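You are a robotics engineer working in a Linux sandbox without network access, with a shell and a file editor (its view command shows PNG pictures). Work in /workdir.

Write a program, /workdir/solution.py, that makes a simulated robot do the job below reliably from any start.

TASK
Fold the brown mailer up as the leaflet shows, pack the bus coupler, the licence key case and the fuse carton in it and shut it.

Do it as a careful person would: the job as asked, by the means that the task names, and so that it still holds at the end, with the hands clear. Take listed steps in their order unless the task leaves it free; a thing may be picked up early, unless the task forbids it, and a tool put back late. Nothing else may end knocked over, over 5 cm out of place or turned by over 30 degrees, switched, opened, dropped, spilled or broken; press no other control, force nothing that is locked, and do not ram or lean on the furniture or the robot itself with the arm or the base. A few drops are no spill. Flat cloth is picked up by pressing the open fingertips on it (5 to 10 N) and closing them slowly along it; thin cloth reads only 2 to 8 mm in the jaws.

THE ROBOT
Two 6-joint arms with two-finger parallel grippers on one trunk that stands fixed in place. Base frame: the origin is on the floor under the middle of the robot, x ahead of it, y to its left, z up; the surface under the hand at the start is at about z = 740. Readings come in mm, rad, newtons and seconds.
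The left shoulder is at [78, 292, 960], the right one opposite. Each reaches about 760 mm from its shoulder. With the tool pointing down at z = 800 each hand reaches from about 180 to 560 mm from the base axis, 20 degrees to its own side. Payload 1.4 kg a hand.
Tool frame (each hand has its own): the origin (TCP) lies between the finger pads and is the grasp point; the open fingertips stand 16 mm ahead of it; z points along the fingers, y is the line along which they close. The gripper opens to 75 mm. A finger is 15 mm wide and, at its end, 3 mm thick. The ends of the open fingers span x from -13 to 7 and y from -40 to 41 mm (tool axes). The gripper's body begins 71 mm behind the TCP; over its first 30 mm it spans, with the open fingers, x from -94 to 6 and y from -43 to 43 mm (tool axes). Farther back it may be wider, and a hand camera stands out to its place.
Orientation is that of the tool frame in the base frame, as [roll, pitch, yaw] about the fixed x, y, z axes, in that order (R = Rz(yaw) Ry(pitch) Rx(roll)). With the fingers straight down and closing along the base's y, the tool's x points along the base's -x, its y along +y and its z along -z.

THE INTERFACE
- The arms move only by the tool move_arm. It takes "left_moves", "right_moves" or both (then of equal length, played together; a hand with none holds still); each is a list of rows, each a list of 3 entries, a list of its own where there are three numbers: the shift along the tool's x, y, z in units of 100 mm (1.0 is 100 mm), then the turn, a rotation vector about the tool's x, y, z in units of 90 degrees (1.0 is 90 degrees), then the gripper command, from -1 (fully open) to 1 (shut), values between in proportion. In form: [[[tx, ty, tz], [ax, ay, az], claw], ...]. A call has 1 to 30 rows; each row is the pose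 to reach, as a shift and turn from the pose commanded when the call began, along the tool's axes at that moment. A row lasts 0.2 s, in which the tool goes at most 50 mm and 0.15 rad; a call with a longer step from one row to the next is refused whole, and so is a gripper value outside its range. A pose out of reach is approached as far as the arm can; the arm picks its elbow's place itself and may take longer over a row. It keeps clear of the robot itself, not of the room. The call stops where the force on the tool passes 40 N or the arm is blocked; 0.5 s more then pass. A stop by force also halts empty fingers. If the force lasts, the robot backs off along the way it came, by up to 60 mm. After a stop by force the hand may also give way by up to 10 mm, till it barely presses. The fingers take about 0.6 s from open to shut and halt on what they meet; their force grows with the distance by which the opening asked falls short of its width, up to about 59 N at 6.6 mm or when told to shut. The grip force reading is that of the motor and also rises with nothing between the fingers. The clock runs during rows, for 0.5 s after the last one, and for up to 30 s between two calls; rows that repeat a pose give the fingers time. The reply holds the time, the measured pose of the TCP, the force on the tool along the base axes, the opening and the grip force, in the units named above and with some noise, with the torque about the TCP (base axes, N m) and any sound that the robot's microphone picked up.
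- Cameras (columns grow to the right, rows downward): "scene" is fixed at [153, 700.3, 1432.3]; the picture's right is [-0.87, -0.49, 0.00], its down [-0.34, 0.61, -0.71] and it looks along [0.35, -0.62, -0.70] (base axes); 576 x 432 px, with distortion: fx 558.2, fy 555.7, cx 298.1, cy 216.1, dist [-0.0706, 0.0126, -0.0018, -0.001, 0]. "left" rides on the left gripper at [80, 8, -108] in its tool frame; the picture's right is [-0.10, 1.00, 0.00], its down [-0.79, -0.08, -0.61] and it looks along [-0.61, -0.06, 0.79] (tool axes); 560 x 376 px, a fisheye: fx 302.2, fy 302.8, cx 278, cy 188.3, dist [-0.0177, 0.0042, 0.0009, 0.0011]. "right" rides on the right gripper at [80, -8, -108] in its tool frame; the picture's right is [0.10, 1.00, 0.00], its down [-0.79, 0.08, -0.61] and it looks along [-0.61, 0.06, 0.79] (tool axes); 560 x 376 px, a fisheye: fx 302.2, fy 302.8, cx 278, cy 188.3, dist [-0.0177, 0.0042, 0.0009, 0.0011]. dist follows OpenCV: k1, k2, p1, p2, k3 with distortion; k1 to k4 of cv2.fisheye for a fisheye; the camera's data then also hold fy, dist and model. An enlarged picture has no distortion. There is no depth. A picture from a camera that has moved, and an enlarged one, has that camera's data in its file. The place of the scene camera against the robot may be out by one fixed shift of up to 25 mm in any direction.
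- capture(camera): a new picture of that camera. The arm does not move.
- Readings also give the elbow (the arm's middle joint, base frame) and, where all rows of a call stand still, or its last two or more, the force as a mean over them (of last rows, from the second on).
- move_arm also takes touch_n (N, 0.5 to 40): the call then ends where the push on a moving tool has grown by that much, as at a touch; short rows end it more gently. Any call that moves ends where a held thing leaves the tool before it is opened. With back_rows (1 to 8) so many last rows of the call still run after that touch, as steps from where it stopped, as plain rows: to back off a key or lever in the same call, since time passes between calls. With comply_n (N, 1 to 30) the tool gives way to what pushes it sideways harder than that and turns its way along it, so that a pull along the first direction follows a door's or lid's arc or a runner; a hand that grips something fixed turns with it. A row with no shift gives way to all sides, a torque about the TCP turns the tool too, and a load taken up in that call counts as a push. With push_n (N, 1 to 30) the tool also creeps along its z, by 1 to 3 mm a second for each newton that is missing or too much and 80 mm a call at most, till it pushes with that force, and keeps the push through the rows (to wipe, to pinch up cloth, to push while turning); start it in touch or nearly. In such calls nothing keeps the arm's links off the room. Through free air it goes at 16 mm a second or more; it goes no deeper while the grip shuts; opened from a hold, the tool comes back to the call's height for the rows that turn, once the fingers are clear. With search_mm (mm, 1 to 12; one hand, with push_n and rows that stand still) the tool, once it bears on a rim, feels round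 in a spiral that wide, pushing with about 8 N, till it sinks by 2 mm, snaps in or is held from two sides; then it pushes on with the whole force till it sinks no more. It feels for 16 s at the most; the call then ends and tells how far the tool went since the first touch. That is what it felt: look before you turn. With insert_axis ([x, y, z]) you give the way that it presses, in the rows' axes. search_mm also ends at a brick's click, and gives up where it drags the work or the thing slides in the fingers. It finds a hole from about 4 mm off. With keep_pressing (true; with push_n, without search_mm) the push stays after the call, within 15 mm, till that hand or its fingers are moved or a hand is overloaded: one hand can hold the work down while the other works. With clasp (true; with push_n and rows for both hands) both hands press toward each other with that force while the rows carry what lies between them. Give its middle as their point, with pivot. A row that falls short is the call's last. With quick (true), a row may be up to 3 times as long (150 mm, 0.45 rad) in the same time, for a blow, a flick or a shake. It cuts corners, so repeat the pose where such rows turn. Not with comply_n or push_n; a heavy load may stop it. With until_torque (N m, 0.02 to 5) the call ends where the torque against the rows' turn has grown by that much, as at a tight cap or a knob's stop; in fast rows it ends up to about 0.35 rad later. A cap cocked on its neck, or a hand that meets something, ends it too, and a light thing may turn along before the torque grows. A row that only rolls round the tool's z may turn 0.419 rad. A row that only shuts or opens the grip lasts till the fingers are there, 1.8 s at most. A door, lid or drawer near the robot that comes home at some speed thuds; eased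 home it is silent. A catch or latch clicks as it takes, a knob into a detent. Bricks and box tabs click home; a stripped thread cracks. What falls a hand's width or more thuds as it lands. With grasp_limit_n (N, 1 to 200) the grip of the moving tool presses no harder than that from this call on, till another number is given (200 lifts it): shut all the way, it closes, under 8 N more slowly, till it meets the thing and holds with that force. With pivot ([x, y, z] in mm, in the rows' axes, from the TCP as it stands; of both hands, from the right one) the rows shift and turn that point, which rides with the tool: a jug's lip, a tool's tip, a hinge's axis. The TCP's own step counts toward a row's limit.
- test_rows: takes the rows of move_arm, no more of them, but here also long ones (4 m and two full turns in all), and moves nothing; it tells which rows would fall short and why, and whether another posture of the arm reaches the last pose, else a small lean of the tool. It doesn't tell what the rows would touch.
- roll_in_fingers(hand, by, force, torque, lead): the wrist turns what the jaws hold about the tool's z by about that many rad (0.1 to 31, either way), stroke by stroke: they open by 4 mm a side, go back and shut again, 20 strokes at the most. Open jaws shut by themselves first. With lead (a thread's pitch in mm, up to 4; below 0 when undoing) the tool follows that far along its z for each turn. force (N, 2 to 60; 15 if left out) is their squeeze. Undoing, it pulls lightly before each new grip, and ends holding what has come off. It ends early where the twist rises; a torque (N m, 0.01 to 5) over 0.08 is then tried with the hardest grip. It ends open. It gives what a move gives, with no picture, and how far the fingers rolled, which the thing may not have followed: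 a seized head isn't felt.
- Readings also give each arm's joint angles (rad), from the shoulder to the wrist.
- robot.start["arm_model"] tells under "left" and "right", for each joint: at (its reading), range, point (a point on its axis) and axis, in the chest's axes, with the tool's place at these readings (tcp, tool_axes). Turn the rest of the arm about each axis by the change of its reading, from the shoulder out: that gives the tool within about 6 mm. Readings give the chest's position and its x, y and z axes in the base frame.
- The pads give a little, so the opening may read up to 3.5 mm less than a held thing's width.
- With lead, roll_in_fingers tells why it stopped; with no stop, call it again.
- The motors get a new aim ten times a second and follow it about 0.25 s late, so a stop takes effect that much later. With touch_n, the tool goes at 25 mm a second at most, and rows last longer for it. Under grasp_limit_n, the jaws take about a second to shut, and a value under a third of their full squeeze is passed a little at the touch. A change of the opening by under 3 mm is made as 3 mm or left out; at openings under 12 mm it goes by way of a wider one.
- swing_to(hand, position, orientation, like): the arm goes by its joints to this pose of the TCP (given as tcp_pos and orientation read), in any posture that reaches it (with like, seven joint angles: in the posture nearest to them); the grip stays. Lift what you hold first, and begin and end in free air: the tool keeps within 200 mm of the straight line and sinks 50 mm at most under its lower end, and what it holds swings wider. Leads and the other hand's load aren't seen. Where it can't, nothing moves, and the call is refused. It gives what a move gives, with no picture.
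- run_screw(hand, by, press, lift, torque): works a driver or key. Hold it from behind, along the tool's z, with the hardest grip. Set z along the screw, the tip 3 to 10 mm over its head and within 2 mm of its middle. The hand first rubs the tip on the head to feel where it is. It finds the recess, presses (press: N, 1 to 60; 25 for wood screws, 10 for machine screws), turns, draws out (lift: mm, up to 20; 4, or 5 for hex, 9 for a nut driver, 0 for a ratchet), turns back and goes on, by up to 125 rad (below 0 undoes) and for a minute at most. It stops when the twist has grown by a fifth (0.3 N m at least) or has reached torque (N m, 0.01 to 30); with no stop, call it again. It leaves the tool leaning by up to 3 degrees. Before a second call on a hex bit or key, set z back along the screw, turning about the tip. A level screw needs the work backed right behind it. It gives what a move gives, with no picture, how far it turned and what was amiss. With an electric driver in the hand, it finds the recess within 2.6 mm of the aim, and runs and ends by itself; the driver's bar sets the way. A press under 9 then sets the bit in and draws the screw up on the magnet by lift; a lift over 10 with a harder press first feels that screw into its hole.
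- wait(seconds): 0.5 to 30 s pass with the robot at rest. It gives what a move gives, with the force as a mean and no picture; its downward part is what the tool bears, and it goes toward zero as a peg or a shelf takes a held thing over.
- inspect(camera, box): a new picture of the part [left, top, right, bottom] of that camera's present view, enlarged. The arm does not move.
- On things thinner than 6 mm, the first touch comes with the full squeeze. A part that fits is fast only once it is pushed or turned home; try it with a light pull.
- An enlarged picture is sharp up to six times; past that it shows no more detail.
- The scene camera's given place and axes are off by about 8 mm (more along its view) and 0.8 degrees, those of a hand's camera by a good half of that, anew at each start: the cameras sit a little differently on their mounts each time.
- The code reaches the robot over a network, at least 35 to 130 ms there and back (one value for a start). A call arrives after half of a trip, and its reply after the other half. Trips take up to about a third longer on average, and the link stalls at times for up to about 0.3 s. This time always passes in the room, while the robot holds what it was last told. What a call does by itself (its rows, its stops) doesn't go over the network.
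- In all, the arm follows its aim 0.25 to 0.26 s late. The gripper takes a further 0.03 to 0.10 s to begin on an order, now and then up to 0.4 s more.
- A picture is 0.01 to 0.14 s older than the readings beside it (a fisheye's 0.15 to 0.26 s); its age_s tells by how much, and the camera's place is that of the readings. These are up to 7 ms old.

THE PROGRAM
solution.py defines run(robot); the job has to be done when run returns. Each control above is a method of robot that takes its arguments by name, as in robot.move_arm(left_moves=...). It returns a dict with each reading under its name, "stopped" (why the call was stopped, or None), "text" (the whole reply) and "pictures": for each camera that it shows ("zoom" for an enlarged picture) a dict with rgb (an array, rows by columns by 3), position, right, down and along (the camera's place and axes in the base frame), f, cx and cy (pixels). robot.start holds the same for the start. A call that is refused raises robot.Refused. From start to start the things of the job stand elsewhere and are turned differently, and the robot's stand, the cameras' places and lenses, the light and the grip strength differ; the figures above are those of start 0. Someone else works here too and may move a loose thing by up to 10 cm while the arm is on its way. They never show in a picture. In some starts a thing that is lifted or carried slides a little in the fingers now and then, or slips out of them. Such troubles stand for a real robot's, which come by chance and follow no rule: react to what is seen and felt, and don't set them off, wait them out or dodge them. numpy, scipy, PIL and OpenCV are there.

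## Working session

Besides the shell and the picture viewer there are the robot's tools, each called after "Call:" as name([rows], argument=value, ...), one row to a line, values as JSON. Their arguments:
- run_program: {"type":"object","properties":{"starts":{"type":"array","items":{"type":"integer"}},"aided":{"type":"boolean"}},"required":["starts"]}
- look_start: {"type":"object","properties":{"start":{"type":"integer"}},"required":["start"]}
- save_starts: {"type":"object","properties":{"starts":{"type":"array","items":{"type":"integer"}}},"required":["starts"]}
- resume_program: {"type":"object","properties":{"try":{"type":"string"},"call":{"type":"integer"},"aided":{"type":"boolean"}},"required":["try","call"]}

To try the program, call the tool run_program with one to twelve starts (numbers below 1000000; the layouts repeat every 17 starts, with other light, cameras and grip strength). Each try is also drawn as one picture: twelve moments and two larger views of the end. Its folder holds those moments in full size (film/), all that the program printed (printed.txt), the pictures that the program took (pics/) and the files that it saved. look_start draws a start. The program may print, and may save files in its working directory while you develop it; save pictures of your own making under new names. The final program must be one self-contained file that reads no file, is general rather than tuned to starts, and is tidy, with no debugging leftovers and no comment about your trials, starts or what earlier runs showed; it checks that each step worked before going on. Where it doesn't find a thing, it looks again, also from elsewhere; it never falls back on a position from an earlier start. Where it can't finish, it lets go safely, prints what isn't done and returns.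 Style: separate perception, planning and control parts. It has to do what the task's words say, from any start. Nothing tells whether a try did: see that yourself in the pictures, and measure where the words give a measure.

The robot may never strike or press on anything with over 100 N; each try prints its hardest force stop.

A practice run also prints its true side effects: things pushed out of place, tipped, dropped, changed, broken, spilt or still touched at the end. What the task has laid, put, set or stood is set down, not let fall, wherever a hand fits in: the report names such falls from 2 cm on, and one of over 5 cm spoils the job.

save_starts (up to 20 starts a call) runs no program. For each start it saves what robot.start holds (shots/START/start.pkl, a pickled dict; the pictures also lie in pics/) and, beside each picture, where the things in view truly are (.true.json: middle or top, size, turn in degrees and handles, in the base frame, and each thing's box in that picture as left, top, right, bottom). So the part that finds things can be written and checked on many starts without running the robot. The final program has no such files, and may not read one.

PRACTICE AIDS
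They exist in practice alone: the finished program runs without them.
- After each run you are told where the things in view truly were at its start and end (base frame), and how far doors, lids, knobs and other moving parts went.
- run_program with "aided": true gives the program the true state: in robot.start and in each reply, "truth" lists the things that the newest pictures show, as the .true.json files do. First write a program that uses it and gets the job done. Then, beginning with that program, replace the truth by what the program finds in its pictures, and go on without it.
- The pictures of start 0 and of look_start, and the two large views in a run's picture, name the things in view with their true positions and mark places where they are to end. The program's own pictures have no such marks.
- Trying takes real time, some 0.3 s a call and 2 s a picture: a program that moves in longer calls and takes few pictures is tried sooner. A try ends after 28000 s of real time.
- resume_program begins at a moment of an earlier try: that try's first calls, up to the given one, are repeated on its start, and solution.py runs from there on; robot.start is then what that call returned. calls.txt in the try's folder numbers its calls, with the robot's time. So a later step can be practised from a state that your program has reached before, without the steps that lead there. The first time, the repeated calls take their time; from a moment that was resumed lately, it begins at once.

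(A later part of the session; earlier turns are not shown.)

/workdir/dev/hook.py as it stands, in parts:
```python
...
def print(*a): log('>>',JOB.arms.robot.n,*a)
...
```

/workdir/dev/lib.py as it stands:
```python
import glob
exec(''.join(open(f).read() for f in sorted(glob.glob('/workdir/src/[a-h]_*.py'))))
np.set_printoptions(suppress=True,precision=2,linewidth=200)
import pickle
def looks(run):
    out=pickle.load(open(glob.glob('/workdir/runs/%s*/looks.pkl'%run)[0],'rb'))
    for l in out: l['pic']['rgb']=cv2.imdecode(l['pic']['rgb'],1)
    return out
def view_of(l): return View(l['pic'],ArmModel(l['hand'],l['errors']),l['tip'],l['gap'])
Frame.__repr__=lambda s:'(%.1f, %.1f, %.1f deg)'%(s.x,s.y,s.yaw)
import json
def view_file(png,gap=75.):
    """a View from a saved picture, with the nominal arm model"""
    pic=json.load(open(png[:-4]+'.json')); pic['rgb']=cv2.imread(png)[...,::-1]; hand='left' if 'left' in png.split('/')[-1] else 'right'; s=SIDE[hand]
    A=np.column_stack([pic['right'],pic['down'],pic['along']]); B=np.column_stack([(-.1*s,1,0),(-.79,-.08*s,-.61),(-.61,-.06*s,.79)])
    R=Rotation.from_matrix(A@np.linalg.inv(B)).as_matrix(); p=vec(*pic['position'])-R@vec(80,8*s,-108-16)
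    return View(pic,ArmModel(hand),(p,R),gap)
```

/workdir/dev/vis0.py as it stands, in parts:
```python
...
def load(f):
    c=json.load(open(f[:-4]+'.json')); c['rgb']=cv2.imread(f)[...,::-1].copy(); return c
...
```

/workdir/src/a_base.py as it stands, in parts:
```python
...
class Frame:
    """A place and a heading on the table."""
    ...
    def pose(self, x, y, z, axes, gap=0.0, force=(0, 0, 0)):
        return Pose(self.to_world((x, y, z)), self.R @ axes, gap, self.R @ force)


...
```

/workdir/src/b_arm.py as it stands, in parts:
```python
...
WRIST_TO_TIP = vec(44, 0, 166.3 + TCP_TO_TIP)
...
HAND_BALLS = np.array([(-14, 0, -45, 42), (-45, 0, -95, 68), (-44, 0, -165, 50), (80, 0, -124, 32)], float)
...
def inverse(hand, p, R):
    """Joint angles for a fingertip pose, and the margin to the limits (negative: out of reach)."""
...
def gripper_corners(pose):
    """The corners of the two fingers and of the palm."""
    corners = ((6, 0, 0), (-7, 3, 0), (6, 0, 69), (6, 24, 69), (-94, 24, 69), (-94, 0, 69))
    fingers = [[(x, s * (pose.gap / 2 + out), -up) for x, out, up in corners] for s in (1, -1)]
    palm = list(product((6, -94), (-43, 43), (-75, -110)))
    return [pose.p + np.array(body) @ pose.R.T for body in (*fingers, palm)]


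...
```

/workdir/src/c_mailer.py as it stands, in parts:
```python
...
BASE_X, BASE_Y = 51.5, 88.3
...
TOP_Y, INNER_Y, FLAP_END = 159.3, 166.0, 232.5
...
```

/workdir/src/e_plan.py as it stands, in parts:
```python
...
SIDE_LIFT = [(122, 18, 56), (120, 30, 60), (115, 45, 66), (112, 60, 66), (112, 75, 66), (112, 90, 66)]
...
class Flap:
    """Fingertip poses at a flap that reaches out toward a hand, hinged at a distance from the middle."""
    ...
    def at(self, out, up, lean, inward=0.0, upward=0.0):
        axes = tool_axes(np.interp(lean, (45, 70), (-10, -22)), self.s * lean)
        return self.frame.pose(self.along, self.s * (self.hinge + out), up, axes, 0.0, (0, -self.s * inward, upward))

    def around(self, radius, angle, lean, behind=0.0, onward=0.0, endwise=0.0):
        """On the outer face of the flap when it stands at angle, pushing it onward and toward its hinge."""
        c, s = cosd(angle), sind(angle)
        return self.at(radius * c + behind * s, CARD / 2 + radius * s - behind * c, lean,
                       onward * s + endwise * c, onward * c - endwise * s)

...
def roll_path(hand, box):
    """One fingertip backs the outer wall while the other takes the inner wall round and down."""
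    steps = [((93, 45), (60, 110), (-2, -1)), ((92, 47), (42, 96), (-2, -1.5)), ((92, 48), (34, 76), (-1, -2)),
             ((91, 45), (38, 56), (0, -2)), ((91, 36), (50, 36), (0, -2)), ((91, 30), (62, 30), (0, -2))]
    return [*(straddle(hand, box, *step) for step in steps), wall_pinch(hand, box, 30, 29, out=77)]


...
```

View /workdir/tmp/m.png

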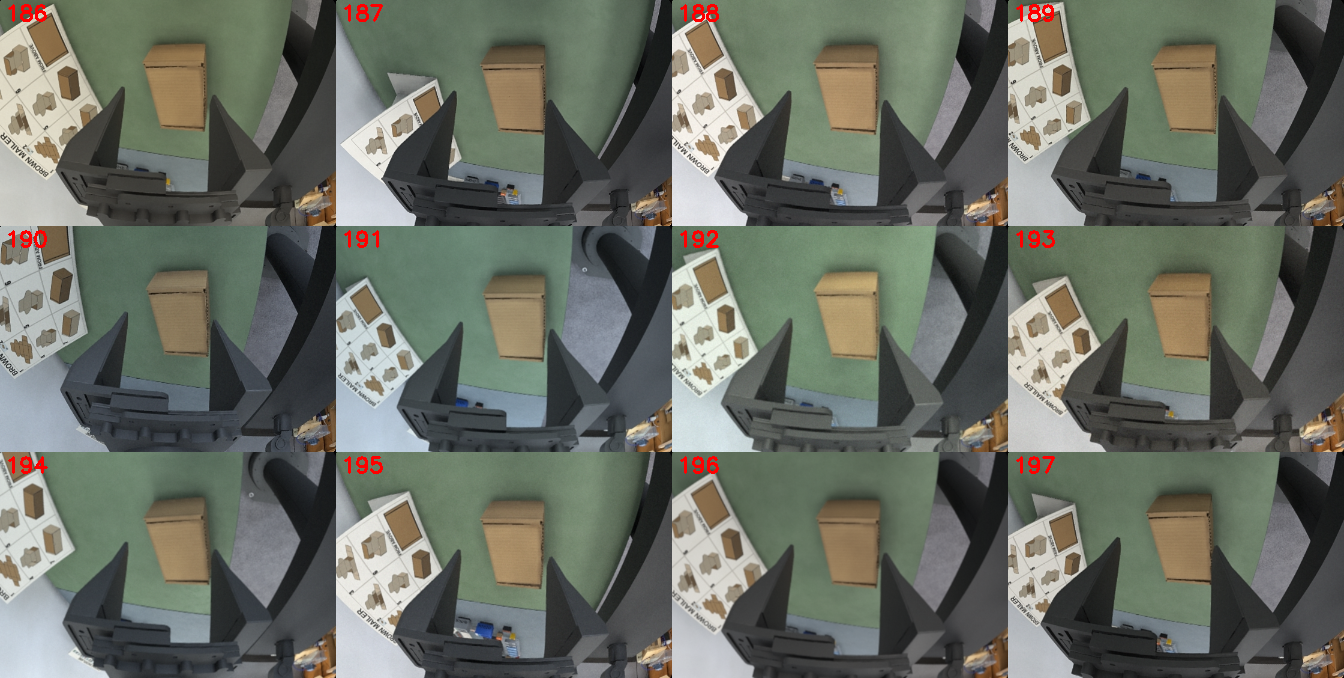

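```bash
cd /workdir; cat > tmp/sh.py <<'P'
import glob,pickle,numpy as np,re
for f in sorted(glob.glob('/workdir/runs/0[89]*/looks.pkl')+glob.glob('/workdir/runs/1*/looks.pkl')):
    try: L=pickle.load(open(f,'rb'))
    except Exception as e: continue
    first={}; last={}; ev=[]
    for l in L:
        for k,t in l['T'].items():
            if k in l['fresh'] and ('shirt' in k or 'earplug' in k) and 'centre' in t:
                c=np.array(t['centre'])
                if k in last and np.linalg.norm(c-last[k][1])>2.5: ev.append((k[:12],last[k][0],l['n'],(c-last[k][1]).round().tolist()))
                last[k]=(l['n'],c)
    s=int(f.split('start')[1].split('/')[0])
    if ev:
        cps=re.findall(r'== (\w+) (\d+)',open(f.replace('looks.pkl','out.txt')).read())
        print(f.split('/')[3],'layout',s%17,ev,[(a[:8],b) for a,b in cps])
P
python3 tmp/sh.py | cut -c1-330; python3 - <<'P'
import glob,json
for f in sorted(glob.glob('/workdir/shots/*/pics/*.true.json')):
    s=int(f.split('/')[3])
    if s%17: continue
    d=json.load(open(f)); d=d if isinstance(d,list) else d.get('things',d)
    for t in d:
        if 'shirt' in t['name']: print(s,t.get('centre'),t.get('top'),t.get('yaw'))
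P
```

```text
080_start17 layout 0 [('folded blue ', 15, 43, [3.0, 4.0, -21.0]), ('folded blue ', 66, 75, [-3.0, -4.0, 21.0]), ('folded blue ', 87, 110, [3.0, 4.0, -21.0])] [('make_roo', '91')]
080_start25 layout 8 [('folded blue ', 291, 313, [-3.0, -4.0, 21.0])] [('make_roo', '103'), ('raise_en', '163'), ('turn_in_', '211'), ('roll_sid', '275'), ('pack_thi', '355'), ('fold_fla', '417')]
080_start26 layout 9 [('folded blue ', 4, 52, [2.0, 4.0, -21.0]), ('folded blue ', 165, 169, [-2.0, -4.0, 21.0]), ('folded blue ', 169, 189, [2.0, 4.0, -21.0]), ('folded blue ', 189, 193, [-2.0, -4.0, 21.0]), ('folded blue ', 193, 213, [2.0, 4.0, -21.0]), ('folded blue ', 237, 241, [-2.0, -4.0, 21.0]), ('folded blue ', 241, 261,
080_start27 layout 10 [('folded blue ', 24, 52, [2.0, 4.0, -21.0]), ('folded blue ', 165, 169, [-2.0, -4.0, 21.0]), ('folded blue ', 169, 295, [2.0, 4.0, -21.0]), ('folded blue ', 310, 314, [-2.0, -4.0, 21.0]), ('folded blue ', 314, 317, [2.0, 4.0, -21.0]), ('folded blue ', 332, 336, [-2.0, -4.0, 21.0]), ('folded blue ', 339, 39
080_start28 layout 11 [('folded blue ', 59, 66, [-3.0, -4.0, 21.0]), ('folded blue ', 66, 122, [3.0, 4.0, -21.0]), ('folded blue ', 145, 268, [-3.0, -4.0, 21.0]), ('folded blue ', 268, 275, [3.0, 4.0, -21.0]), ('folded blue ', 275, 290, [-3.0, -4.0, 21.0]), ('folded blue ', 290, 297, [3.0, 4.0, -21.0]), ('folded blue ', 297, 312
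080_start29 layout 12 [('folded blue ', 24, 52, [3.0, 4.0, -21.0]), ('folded blue ', 132, 136, [-3.0, -4.0, 21.0]), ('folded blue ', 136, 156, [3.0, 4.0, -21.0]), ('folded blue ', 179, 183, [-3.0, -4.0, 21.0]), ('folded blue ', 183, 316, [3.0, 4.0, -21.0]), ('folded blue ', 316, 320, [-3.0, -4.0, 21.0]), ('folded blue ', 320, 32
080_start30 layout 13 [('folded blue ', 15, 43, [3.0, 4.0, -21.0]), ('folded blue ', 55, 56, [-3.0, -4.0, 21.0]), ('folded blue ', 56, 59, [3.0, 4.0, -21.0]), ('folded blue ', 85, 97, [-3.0, -4.0, 21.0]), ('folded blue ', 121, 144, [3.0, 4.0, -21.0]), ('folded blue ', 313, 317, [-3.0, -4.0, 21.0]), ('folded blue ', 317, 320, [3.
081_start17 layout 0 [('folded blue ', 66, 75, [-3.0, -4.0, 21.0]), ('folded blue ', 87, 110, [3.0, 4.0, -21.0]), ('folded blue ', 161, 294, [0.0, 3.0, 0.0]), ('folded blue ', 363, 365, [-4.0, -3.0, 21.0]), ('folded blue ', 367, 403, [4.0, 3.0, -21.0]), ('folded blue ', 425, 429, [-4.0, -3.0, 21.0]), ('folded blue ', 429, 460, [
081_start18 layout 1 [('folded blue ', 24, 43, [-3.0, -4.0, 21.0]), ('folded blue ', 43, 52, [3.0, 4.0, -21.0]), ('folded blue ', 55, 56, [-3.0, -4.0, 21.0]), ('folded blue ', 56, 59, [3.0, 4.0, -21.0]), ('folded blue ', 66, 69, [-3.0, -4.0, 21.0]), ('folded blue ', 69, 76, [3.0, 4.0, -21.0]), ('folded blue ', 130, 134, [-3.0, -
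081_start19 layout 2 [('folded blue ', 304, 319, [-3.0, -4.0, 21.0]), ('folded blue ', 319, 326, [3.0, 4.0, -21.0]), ('folded blue ', 341, 402, [-3.0, -4.0, 21.0])] [('make_roo', '125'), ('raise_en', '185'), ('turn_in_', '233'), ('roll_sid', '298'), ('pack_thi', '368'), ('fold_fla', '429'), ('shut', '464')]
081_start20 layout 3 [('folded blue ', 304, 319, [-3.0, -4.0, 21.0]), ('folded blue ', 319, 326, [3.0, 4.0, -21.0]), ('folded blue ', 341, 402, [-3.0, -4.0, 21.0])] [('make_roo', '125'), ('raise_en', '185'), ('turn_in_', '233'), ('roll_sid', '298'), ('pack_thi', '368'), ('fold_fla', '429'), ('shut', '464')]
081_start21 layout 4 [('folded blue ', 122, 146, [-3.0, -4.0, 21.0]), ('folded blue ', 146, 169, [3.0, 4.0, -21.0]), ('folded blue ', 306, 321, [-3.0, -4.0, 21.0]), ('folded blue ', 321, 328, [3.0, 4.0, -21.0]), ('folded blue ', 328, 343, [-3.0, -4.0, 21.0])] [('make_roo', '103'), ('raise_en', '187'), ('turn_in_', '235'), ('roll
081_start22 layout 5 [('folded blue ', 319, 323, [-2.0, -4.0, 21.0]), ('folded blue ', 323, 326, [2.0, 4.0, -21.0]), ('folded blue ', 351, 355, [-2.0, -4.0, 21.0]), ('folded blue ', 368, 423, [2.0, 4.0, -21.0]), ('folded blue ', 423, 427, [-2.0, -4.0, 21.0]), ('folded blue ', 427, 480, [2.0, 4.0, -21.0]), ('folded blue ', 480, 4
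081_start23 layout 6 [('folded blue ', 76, 79, [-2.0, -4.0, 21.0]), ('folded blue ', 95, 154, [2.0, 4.0, -21.0]), ('folded blue ', 351, 358, [-2.0, -4.0, 21.0]), ('folded blue ', 387, 423, [2.0, 4.0, -21.0])] [('make_roo', '135'), ('raise_en', '195'), ('turn_in_', '243'), ('roll_sid', '308'), ('pack_thi', '388'), ('fold_fla', '4
081_start26 layout 9 [('folded blue ', 4, 52, [2.0, 4.0, -21.0]), ('folded blue ', 295, 299, [-2.0, -4.0, 21.0]), ('folded blue ', 299, 302, [2.0, 4.0, -21.0]), ('folded blue ', 317, 321, [-2.0, -4.0, 21.0]), ('folded blue ', 321, 324, [2.0, 4.0, -21.0]), ('folded blue ', 324, 331, [-2.0, -4.0, 21.0]), ('folded blue ', 331, 334,
081_start27 layout 10 [('folded blue ', 24, 52, [2.0, 4.0, -21.0]), ('folded blue ', 165, 169, [-2.0, -4.0, 21.0]), ('folded blue ', 169, 302, [2.0, 4.0, -21.0]), ('folded blue ', 317, 321, [-2.0, -4.0, 21.0]), ('folded blue ', 321, 324, [2.0, 4.0, -21.0]), ('folded blue ', 339, 343, [-2.0, -4.0, 21.0]), ('folded blue ', 343, 34
081_start32 layout 15 [('folded blue ', 53, 55, [3.0, 4.0, -21.0]), ('folded blue ', 56, 59, [-3.0, -4.0, 21.0]), ('folded blue ', 59, 66, [3.0, 4.0, -21.0]), ('folded blue ', 66, 122, [-3.0, -4.0, 21.0]), ('folded blue ', 122, 145, [3.0, 4.0, -21.0]), ('folded blue ', 282, 289, [-3.0, -4.0, 21.0]), ('folded blue ', 289, 292, [3
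081_start33 layout 16 [('folded blue ', 294, 309, [-3.0, -4.0, 21.0]), ('folded blue ', 309, 316, [3.0, 4.0, -21.0]), ('folded blue ', 316, 331, [-3.0, -4.0, 21.0])] [('make_roo', '115'), ('raise_en', '175'), ('turn_in_', '223'), ('roll_sid', '288'), ('pack_thi', '358'), ('fold_fla', '419'), ('shut', '454')]
083_start34 layout 0 [('folded blue ', 15, 43, [2.0, 4.0, -21.0]), ('folded blue ', 66, 75, [-2.0, -4.0, 21.0])] []
083_start35 layout 1 [('folded blue ', 24, 43, [-2.0, -4.0, 21.0]), ('folded blue ', 43, 52, [2.0, 4.0, -21.0]), ('folded blue ', 86, 95, [-2.0, -4.0, 21.0])] []
083_start40 layout 6 [('folded blue ', 79, 82, [-3.0, -4.0, 21.0]), ('folded blue ', 82, 89, [3.0, 4.0, -21.0])] []
083_start43 layout 9 [('folded blue ', 24, 52, [3.0, 4.0, -21.0])] []
083_start44 layout 10 [('folded blue ', 24, 52, [2.0, 4.0, -21.0])] []
083_start49 layout 15 [('folded blue ', 53, 55, [2.0, 4.0, -21.0]), ('folded blue ', 56, 59, [-2.0, -4.0, 21.0]), ('folded blue ', 59, 66, [2.0, 4.0, -21.0])] []
084_start34 layout 0 [('folded blue ', 15, 43, [2.0, 4.0, -21.0]), ('folded blue ', 66, 75, [-2.0, -4.0, 21.0]), ('folded blue ', 87, 110, [2.0, 4.0, -21.0]), ('folded blue ', 137, 270, [0.0, 3.0, 0.0]), ('folded blue ', 361, 363, [-4.0, -4.0, 21.0]), ('folded blue ', 365, 401, [4.0, 4.0, -21.0]), ('folded blue ', 423, 427, [-4.
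084_start35 layout 1 [('folded blue ', 24, 43, [-2.0, -4.0, 21.0]), ('folded blue ', 43, 52, [2.0, 4.0, -21.0]), ('folded blue ', 86, 95, [-2.0, -4.0, 21.0]), ('folded blue ', 95, 154, [2.0, 4.0, -21.0]), ('folded blue ', 339, 343, [-2.0, -4.0, 21.0]), ('folded blue ', 343, 346, [2.0, 4.0, -21.0]), ('folded blue ', 373, 377, [-2
084_start37 layout 3 [('folded blue ', 66, 155, [-3.0, -4.0, 21.0]), ('folded blue ', 155, 292, [3.0, 4.0, -21.0]), ('folded blue ', 292, 307, [-3.0, -4.0, 21.0]), ('folded blue ', 321, 324, [3.0, 4.0, -21.0]), ('folded blue ', 324, 339, [-3.0, -4.0, 21.0])] [('make_roo', '113'), ('raise_en', '173'), ('turn_in_', '221'), ('roll_
084_start38 layout 4 [('folded blue ', 315, 330, [-2.0, -4.0, 21.0]), ('folded blue ', 330, 337, [2.0, 4.0, -21.0]), ('folded blue ', 337, 352, [-2.0, -4.0, 21.0])] [('make_roo', '103'), ('raise_en', '163'), ('turn_in_', '211'), ('roll_sid', '309'), ('pack_thi', '389'), ('fold_fla', '451'), ('shut', '486')]
084_start39 layout 5 [('folded blue ', 357, 361, [-3.0, -4.0, 21.0]), ('folded blue ', 361, 364, [3.0, 4.0, -21.0]), ('folded blue ', 389, 403, [-3.0, -4.0, 21.0]), ('folded blue ', 406, 433, [3.0, 4.0, -21.0])] [('make_roo', '125'), ('raise_en', '185'), ('turn_in_', '233'), ('roll_sid', '336')]
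084_start40 layout 6 [('folded blue ', 79, 82, [-3.0, -4.0, 21.0]), ('folded blue ', 82, 145, [3.0, 4.0, -21.0]), ('folded blue ', 327, 329, [-3.0, -4.0, 21.0]), ('folded blue ', 329, 344, [3.0, 4.0, -21.0]), ('folded blue ', 406, 463, [-3.0, -4.0, 21.0])] [('make_roo', '126'), ('raise_en', '186'), ('turn_in_', '234'), ('roll_si
084_start41 layout 7 [('folded blue ', 52, 53, [-3.0, -4.0, 21.0]), ('folded blue ', 53, 55, [3.0, 4.0, -21.0])] [('make_roo', '91'), ('raise_en', '175'), ('turn_in_', '223')]
084_start43 layout 9 [('folded blue ', 24, 52, [3.0, 4.0, -21.0]), ('folded blue ', 155, 159, [-3.0, -4.0, 21.0]), ('folded blue ', 159, 292, [3.0, 4.0, -21.0]), ('folded blue ', 307, 311, [-3.0, -4.0, 21.0]), ('folded blue ', 311, 314, [3.0, 4.0, -21.0]), ('folded blue ', 329, 333, [-3.0, -4.0, 21.0]), ('folded blue ', 343, 346
084_start44 layout 10 [('folded blue ', 24, 52, [2.0, 4.0, -21.0]), ('folded blue ', 307, 311, [-2.0, -4.0, 21.0]), ('folded blue ', 311, 314, [2.0, 4.0, -21.0]), ('folded blue ', 329, 333, [-2.0, -4.0, 21.0]), ('folded blue ', 333, 336, [2.0, 4.0, -21.0]), ('folded blue ', 336, 355, [-2.0, -4.0, 21.0]), ('folded blue ', 355, 39
084_start49 layout 15 [('folded blue ', 53, 55, [2.0, 4.0, -21.0]), ('folded blue ', 56, 59, [-2.0, -4.0, 21.0]), ('folded blue ', 59, 66, [2.0, 4.0, -21.0]), ('folded blue ', 66, 169, [-2.0, -4.0, 21.0]), ('earplugs', 169, 383, [1.0, 20.0, 0.0])] [('make_roo', '103'), ('raise_en', '187'), ('turn_in_', '235')]
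084_start50 layout 16 [('folded blue ', 146, 170, [-3.0, -4.0, 21.0]), ('folded blue ', 170, 193, [3.0, 4.0, -21.0]), ('folded blue ', 352, 367, [-3.0, -4.0, 21.0]), ('folded blue ', 367, 401, [3.0, 4.0, -21.0])] [('make_roo', '127'), ('raise_en', '211'), ('turn_in_', '259'), ('roll_sid', '324'), ('pack_thi', '439'), ('fold_fla'
086_start51 layout 0 [('folded blue ', 15, 43, [2.0, 4.0, -21.0]), ('folded blue ', 66, 75, [-2.0, -4.0, 21.0]), ('folded blue ', 75, 87, [2.0, 4.0, -21.0]), ('folded blue ', 137, 306, [-1.0, 6.0, 0.0]), ('folded blue ', 365, 367, [-5.0, -3.0, 21.0]), ('folded blue ', 369, 404, [5.0, 3.0, -21.0]), ('folded blue ', 426, 430, [-5.
086_start52 layout 1 [('folded blue ', 24, 43, [-2.0, -4.0, 21.0]), ('folded blue ', 43, 52, [2.0, 4.0, -21.0]), ('folded blue ', 151, 155, [-2.0, -4.0, 21.0]), ('folded blue ', 155, 174, [2.0, 4.0, -21.0]), ('folded blue ', 370, 374, [-4.0, -4.0, 21.0]), ('folded blue ', 377, 392, [4.0, 4.0, -21.0]), ('folded blue ', 392, 396, 
086_start53 layout 2 [('folded blue ', 328, 343, [-3.0, -4.0, 21.0]), ('folded blue ', 343, 350, [3.0, 4.0, -21.0]), ('folded blue ', 350, 365, [-3.0, -4.0, 21.0])] [('make_roo', '125'), ('raise_en', '185'), ('turn_in_', '233'), ('roll_sid', '322'), ('pack_thi', '392'), ('fold_fla', '461'), ('shut', '496')]
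086_start54 layout 3 [('folded blue ', 66, 144, [-3.0, -4.0, 21.0]), ('folded blue ', 191, 385, [3.0, 4.0, -21.0]), ('folded blue ', 385, 414, [-3.0, -4.0, 21.0]), ('folded blue ', 414, 417, [3.0, 4.0, -21.0])] [('make_roo', '125'), ('raise_en', '209'), ('turn_in_', '281'), ('roll_sid', '379'), ('pack_thi', '459'), ('fold_fla', 
086_start55 layout 4 [('folded blue ', 353, 424, [-2.0, -4.0, 21.0]), ('folded blue ', 424, 481, [2.0, 4.0, -21.0])] [('make_roo', '103'), ('raise_en', '193'), ('turn_in_', '241'), ('roll_sid', '308'), ('pack_thi', '390'), ('fold_fla', '451'), ('shut', '486')]
086_start56 layout 5 [('folded blue ', 331, 335, [-2.0, -4.0, 21.0]), ('folded blue ', 335, 338, [2.0, 4.0, -21.0]), ('folded blue ', 363, 370, [-2.0, -4.0, 21.0]), ('folded blue ', 380, 407, [2.0, 4.0, -21.0]), ('folded blue ', 494, 498, [-2.0, -4.0, 21.0]), ('folded blue ', 498, 551, [2.0, 4.0, -21.0]), ('folded blue ', 551, 5
086_start57 layout 6 [('folded blue ', 76, 79, [-2.0, -4.0, 21.0]), ('folded blue ', 79, 142, [2.0, 4.0, -21.0])] [('make_roo', '123'), ('raise_en', '183'), ('turn_in_', '231'), ('roll_sid', '319')]
086_start60 layout 9 [('folded blue ', 24, 52, [3.0, 4.0, -21.0]), ('folded blue ', 295, 297, [-3.0, -4.0, 21.0]), ('folded blue ', 297, 299, [3.0, 4.0, -21.0]), ('folded blue ', 333, 337, [-3.0, -4.0, 21.0]), ('folded blue ', 337, 340, [3.0, 4.0, -21.0]), ('folded blue ', 340, 347, [-3.0, -4.0, 21.0]), ('folded blue ', 347, 350
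086_start61 layout 10 [('folded blue ', 24, 52, [3.0, 4.0, -21.0]), ('folded blue ', 153, 157, [-3.0, -4.0, 21.0]), ('folded blue ', 157, 324, [3.0, 4.0, -21.0]), ('folded blue ', 339, 343, [-3.0, -4.0, 21.0]), ('folded blue ', 343, 346, [3.0, 4.0, -21.0]), ('folded blue ', 361, 365, [-3.0, -4.0, 21.0]), ('folded blue ', 365, 36
086_start66 layout 15 [('folded blue ', 53, 55, [3.0, 4.0, -21.0]), ('folded blue ', 56, 59, [-3.0, -4.0, 21.0]), ('folded blue ', 59, 66, [3.0, 4.0, -21.0]), ('folded blue ', 66, 122, [-3.0, -4.0, 21.0]), ('folded blue ', 122, 145, [3.0, 4.0, -21.0]), ('folded blue ', 318, 328, [-3.0, -4.0, 21.0]), ('folded blue ', 328, 350, [3
086_start67 layout 16 [('folded blue ', 146, 170, [-3.0, -4.0, 21.0]), ('folded blue ', 170, 193, [3.0, 4.0, -21.0])] [('make_roo', '127'), ('raise_en', '211'), ('turn_in_', '259'), ('roll_sid', '394'), ('pack_thi', '510'), ('fold_fla', '624'), ('shut', '659')]
088_start100 layout 15 [('folded blue ', 53, 55, [3.0, 4.0, -21.0]), ('folded blue ', 56, 65, [-3.0, -4.0, 21.0]), ('folded blue ', 65, 87, [3.0, 4.0, -21.0])] []
092_start112 layout 10 [('folded blue ', 24, 52, [3.0, 4.0, -21.0]), ('folded blue ', 59, 61, [-3.0, -4.0, 21.0]), ('folded blue ', 61, 68, [3.0, 4.0, -21.0]), ('folded blue ', 71, 73, [-3.0, -4.0, 21.0]), ('folded blue ', 73, 79, [3.0, 4.0, -21.0]), ('folded blue ', 90, 101, [-3.0, -4.0, 21.0]), ('folded blue ', 101, 145, [3.0,
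092_start113 layout 11 [('folded blue ', 59, 61, [-3.0, -4.0, 21.0]), ('folded blue ', 67, 123, [3.0, 4.0, -21.0]), ('folded blue ', 285, 289, [-3.0, -4.0, 21.0]), ('folded blue ', 300, 307, [3.0, 4.0, -21.0]), ('folded blue ', 307, 309, [-3.0, -4.0, 21.0])] [('make_roo', '104'), ('raise_en', '164'), ('turn_in_', '212'), ('roll_
092_start114 layout 12 [('folded blue ', 24, 52, [2.0, 4.0, -21.0]), ('folded blue ', 82, 84, [-2.0, -4.0, 21.0]), ('folded blue ', 84, 90, [2.0, 4.0, -21.0]), ('folded blue ', 169, 173, [-2.0, -4.0, 21.0]), ('folded blue ', 173, 306, [2.0, 4.0, -21.0]), ('folded blue ', 330, 332, [-2.0, -4.0, 21.0]), ('folded blue ', 332, 338, 
092_start115 layout 13 [('folded blue ', 15, 43, [3.0, 4.0, -21.0]), ('folded blue ', 59, 61, [-3.0, -4.0, 21.0]), ('folded blue ', 61, 67, [3.0, 4.0, -21.0]), ('folded blue ', 87, 99, [-3.0, -4.0, 21.0]), ('folded blue ', 123, 146, [3.0, 4.0, -21.0]), ('folded blue ', 334, 338, [-3.0, -4.0, 21.0]), ('folded blue ', 338, 349, [3
092_start116 layout 14 [('folded blue ', 273, 277, [-3.0, -4.0, 21.0]), ('folded blue ', 277, 295, [3.0, 4.0, -21.0]), ('folded blue ', 297, 301, [-3.0, -4.0, 21.0])] [('make_roo', '92'), ('raise_en', '152'), ('turn_in_', '200'), ('roll_sid', '265'), ('pack_thi', '352'), ('fold_fla', '413'), ('shut', '448')]
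092_start117 layout 15 [('folded blue ', 52, 53, [-3.0, -4.0, 21.0]), ('folded blue ', 53, 55, [3.0, 4.0, -21.0]), ('folded blue ', 56, 59, [-3.0, -4.0, 21.0]), ('folded blue ', 124, 147, [3.0, 4.0, -21.0]), ('folded blue ', 286, 288, [-3.0, -4.0, 21.0]), ('folded blue ', 306, 319, [3.0, 4.0, -21.0]), ('folded blue ', 329, 340, 
092_start118 layout 16 [('folded blue ', 67, 135, [-3.0, -4.0, 21.0]), ('folded blue ', 135, 158, [3.0, 4.0, -21.0]), ('folded blue ', 299, 303, [-3.0, -4.0, 21.0]), ('folded blue ', 314, 321, [3.0, 4.0, -21.0]), ('folded blue ', 321, 323, [-3.0, -4.0, 21.0])] [('make_roo', '116'), ('raise_en', '176'), ('turn_in_', '224'), ('rol
092_start119 layout 0 [('folded blue ', 15, 43, [2.0, 4.0, -21.0]), ('folded blue ', 56, 61, [-2.0, -4.0, 21.0]), ('folded blue ', 61, 68, [2.0, 4.0, -21.0]), ('folded blue ', 79, 88, [-2.0, -4.0, 21.0]), ('folded blue ', 100, 123, [2.0, 4.0, -21.0]), ('folded blue ', 283, 285, [-4.0, -3.0, 21.0]), ('folded blue ', 289, 300, [4.
092_start123 layout 4 [('folded blue ', 301, 312, [-3.0, -4.0, 21.0]), ('folded blue ', 312, 319, [3.0, 4.0, -21.0]), ('folded blue ', 319, 321, [-3.0, -4.0, 21.0]), ('folded blue ', 339, 341, [3.0, 4.0, -21.0]), ('folded blue ', 345, 347, [-3.0, -4.0, 21.0])] [('make_roo', '116'), ('raise_en', '176'), ('turn_in_', '224'), ('rol
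092_start125 layout 6 [('folded blue ', 90, 93, [-2.0, -4.0, 21.0]), ('folded blue ', 93, 145, [2.0, 4.0, -21.0])] [('make_roo', '126'), ('raise_en', '186'), ('turn_in_', '234')]
095_start125 layout 6 [('folded blue ', 326, 330, [-2.0, -4.0, 21.0]), ('folded blue ', 330, 333, [2.0, 4.0, -21.0]), ('folded blue ', 333, 337, [-2.0, -4.0, 21.0]), ('folded blue ', 337, 373, [3.0, 3.0, -21.0]), ('folded blue ', 422, 429, [-6.0, -4.0, 21.0])] []
096_start125 layout 6 [('folded blue ', 326, 330, [-2.0, -4.0, 21.0])] []
100_start136 layout 0 [('folded blue ', 67, 76, [-3.0, -4.0, 21.0]), ('folded blue ', 76, 88, [3.0, 4.0, -21.0]), ('folded blue ', 88, 100, [-3.0, -4.0, 21.0]), ('folded blue ', 100, 123, [3.0, 4.0, -21.0]), ('folded blue ', 174, 309, [0.0, 4.0, 0.0]), ('folded blue ', 309, 311, [-4.0, -4.0, 21.0]), ('folded blue ', 315, 326, [4
100_start149 layout 13 [('folded blue ', 15, 43, [3.0, 4.0, -21.0]), ('folded blue ', 59, 61, [-3.0, -4.0, 21.0]), ('folded blue ', 61, 67, [3.0, 4.0, -21.0]), ('folded blue ', 87, 99, [-3.0, -4.0, 21.0]), ('folded blue ', 123, 146, [3.0, 4.0, -21.0]), ('folded blue ', 310, 314, [-3.0, -4.0, 21.0]), ('folded blue ', 314, 321, [3
102_start149 layout 13 [('folded blue ', 410, 414, [-3.0, -4.0, 21.0]), ('folded blue ', 414, 440, [3.0, 4.0, -21.0]), ('folded blue ', 440, 444, [-3.0, -4.0, 21.0]), ('folded blue ', 444, 475, [3.0, 4.0, -21.0])] []
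104_start153 layout 0 [('folded blue ', 15, 43, [2.0, 4.0, -21.0])] [('a', '57')]
108_start164 layout 11 [('folded blue ', 66, 69, [-3.0, -4.0, 21.0]), ('folded blue ', 69, 76, [3.0, 4.0, -21.0]), ('folded blue ', 76, 78, [-3.0, -4.0, 21.0]), ('folded blue ', 87, 89, [3.0, 4.0, -21.0]), ('folded blue ', 89, 93, [-3.0, -4.0, 21.0]), ('folded blue ', 104, 111, [3.0, 4.0, -21.0]), ('folded blue ', 111, 113, [-3.
```

```bash
cd /workdir; cat > tmp/sh2.py <<'P'
import glob,pickle,numpy as np,re
for run in ('100_start136','086_start51','092_start119','084_start34'):
    L=pickle.load(open(f'/workdir/runs/{run}/log.pkl','rb')); last={}; prev=None
    for n,r in L:
        for t in r.get('truth',[]):
            if 'shirt' in t['name']:
                c=np.array(t['centre']); k=c[2]<760
                if k in last and np.linalg.norm(c-last[k][1])>1.5 and k: print(run,last[k][0],n,(c-last[k][1]).round(),np.round(r['right_tcp_pos']))
                last[k]=(n,c)
    print(re.findall(r'== (\w+) (\d+)',open(f'/workdir/runs/{run}/out.txt').read())[:4])
P
python3 tmp/sh2.py | cut -c1-200
```

```text
100_start136 275 307 [0. 4. 0.] [ 264. -332.  991.]
[('make_room', '104'), ('raise_ends', '188'), ('turn_in_ears', '236'), ('roll_sides', '303')]
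086_start51 239 304 [-1.  6.  0.] [ 264. -333.  992.]
[('make_room', '91'), ('raise_ends', '151'), ('turn_in_ears', '199'), ('roll_sides', '300')]
092_start119 250 281 [0. 2. 0.] [ 263. -333.  991.]
[('make_room', '104'), ('raise_ends', '164'), ('turn_in_ears', '212'), ('roll_sides', '277')]
084_start34 237 268 [0. 3. 0.] [ 264. -331.  992.]
[('make_room', '91'), ('raise_ends', '151'), ('turn_in_ears', '199'), ('roll_sides', '264')]
```

```bash
cd /workdir; cat > tmp/sh3.py <<'P'
exec(open('/workdir/dev/lib.py').read())
box=Frame(395,0,0); hand='right'
def low(name,pose):
    c=np.vstack(gripper_corners(pose)); balls=pose.p+HAND_BALLS[:,:3]@pose.R.T
    q=inverse(hand,pose.p,pose.R)[0]; wrist=pose.p-pose.R@WRIST_TO_TIP
    out=c[c[:,1]<-270]
    print(name,'tip',(pose.p-(0,0,740)).round(),'lowest beyond -270:',(out[np.argmin(out[:,2])]-(0,0,740)).round() if len(out) else None,'cam',(balls[3]-(0,0,740+32)).round())
flap=Flap(hand,box,BASE_Y,FLAP_END-BASE_Y,2*BASE_X,along=-25)
low('pre',flap.at(flap.length+40,80,55)); low('down',flap.at(flap.length+20,28,55)); low('in',flap.at(flap.length-24,28,55))
for p in SIDE_LIFT: low('lift',flap.around(*p,4,0.9))
for p in roll_path(hand,box)[:2]: low('roll',p)
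P
python3 tmp/sh3.py; python3 - <<'P'
import pickle,numpy as np
L=pickle.load(open('/workdir/runs/100_start136/log.pkl','rb'))
for n,r in L:
    if 273<=n<=290: print(n,np.round(r['right_tcp_pos']),np.round(r['right_force']),[ (t['centre'],t.get('yaw')) for t in r.get('truth',[]) if 'shirt' in t['name']])
P
```

```text
pre tip [ 370. -272.   80.] lowest beyond -270: [ 377. -276.   79.] cam [ 261. -354.  105.]
down tip [ 370. -252.   28.] lowest beyond -270: [ 345. -335.   33.] cam [ 261. -334.   53.]
in tip [ 370. -208.   28.] lowest beyond -270: [ 345. -291.   33.] cam [ 261. -290.   53.]
lift tip [ 370. -206.   35.] lowest beyond -270: [ 344. -288.   39.] cam [ 260. -287.   58.]
lift tip [ 370. -194.   58.] lowest beyond -270: [ 342. -276.   56.] cam [ 257. -276.   73.]
lift tip [ 370. -172.   80.] lowest beyond -270: [ 327. -282.   82.] cam [ 252. -254.   84.]
lift tip [ 370. -148.   96.] lowest beyond -270: [ 421. -289.  112.] cam [ 252. -229.  101.]
lift tip [ 370. -121.  109.] lowest beyond -270: None cam [ 252. -202.  113.]
lift tip [370. -92. 114.] lowest beyond -270: None cam [ 252. -174.  118.]
roll tip [380. -76.  78.] lowest beyond -270: None cam [ 255. -147.   81.]
roll tip [380. -67.  72.] lowest beyond -270: None cam [ 255. -122.   96.]
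273 [335. -52. 797.] [ 1.  1. -1.] []
274 [ 330. -152.  916.] [ 2.  1. -0.] []
275 [ 263. -331.  992.] [ 2.  1. -0.] [([395.0, -412.0, 771.0], -89.0), ([398.0, -408.0, 750.0], -91.0)]
276 [ 263. -331.  992.] [ 0.  1. -1.] [([395.0, -412.0, 771.0], -89.0)]
277 [ 263. -331.  992.] [-1.  1. -1.] []
278 [ 263. -331.  992.] [-1.  1.  0.] []
279 [ 263. -331.  993.] [ 0.  0. -0.] []
280 [ 372. -288.  832.] [-1.  0.  1.] [([395.0, -412.0, 771.0], -89.0)]
281 [ 372. -288.  832.] [0. 0. 0.] []
282 [ 372. -269.  779.] [ 0. -0.  1.] []
283 [ 371. -226.  777.] [-0. -1.  1.] []
284 [ 372. -226.  777.] [ 0. -1. -1.] []
285 [ 370. -108.  860.] [ 1. -1.  0.] []
287 [392. -75. 782.] [-3. -2.  2.] []
288 [412. -75. 782.] [-0.  1.  2.] []
289 [415. -82. 783.] [-1. -2.  1.] []
290 [415. -82. 783.] [-1. -0.  1.] []
```

```bash
cd /workdir; cmp solution.py bak/solution_109.py && echo "solution.py is the tried file"; python3 - <<'P'
import ast,re,collections
s=open('/workdir/solution.py').read(); t=ast.parse(s)
defs=[n.name for n in ast.walk(t) if isinstance(n,(ast.FunctionDef,ast.ClassDef))]+[x.id for n in t.body if isinstance(n,ast.Assign) for g in n.targets for x in ast.walk(g) if isinstance(x,ast.Name)]+[a.asname or a.name for n in t.body if isinstance(n,(ast.Import,ast.ImportFrom)) for a in n.names]
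print('unused:',[d for d in set(defs) if len(re.findall(r'\b'+re.escape(d)+r'\b',s))<2])
print('file/truth/debug:',re.findall(r'(?i)\bopen\(|truth|pickle|imwrite|debug|todo|start \d+|\brun \d+',s))
print([l.strip()[:90] for l in s.split('\n') if 'print(' in l])
P
cat runs/109_start*/printed.txt runs/110_start*/printed.txt | sed 's/the \(bus coupler\|licence key case\|fuse carton\)/X/g' | sort | uniq -c | cut -c1-150
```

```text
solution.py is the tried file
unused: ['run']
file/truth/debug: []
['print(f"Letting go while {work}: {stop}")', 'print(f"Gave up: {failure}. Not done: {\'; \'.join(list(STAGES)[done:])}.")', 'print("The mailer is folded, packed and shut.")']
      3 Letting go while packing X: X no longer lies where it was seen
      1 Letting go while packing X: stopped in row 5 (left hand): the held thing left the tool; the commanded pose is now the measured one
      3 Letting go while towing X: X no longer lies where it was seen
     24 The mailer is folded, packed and shut.
```

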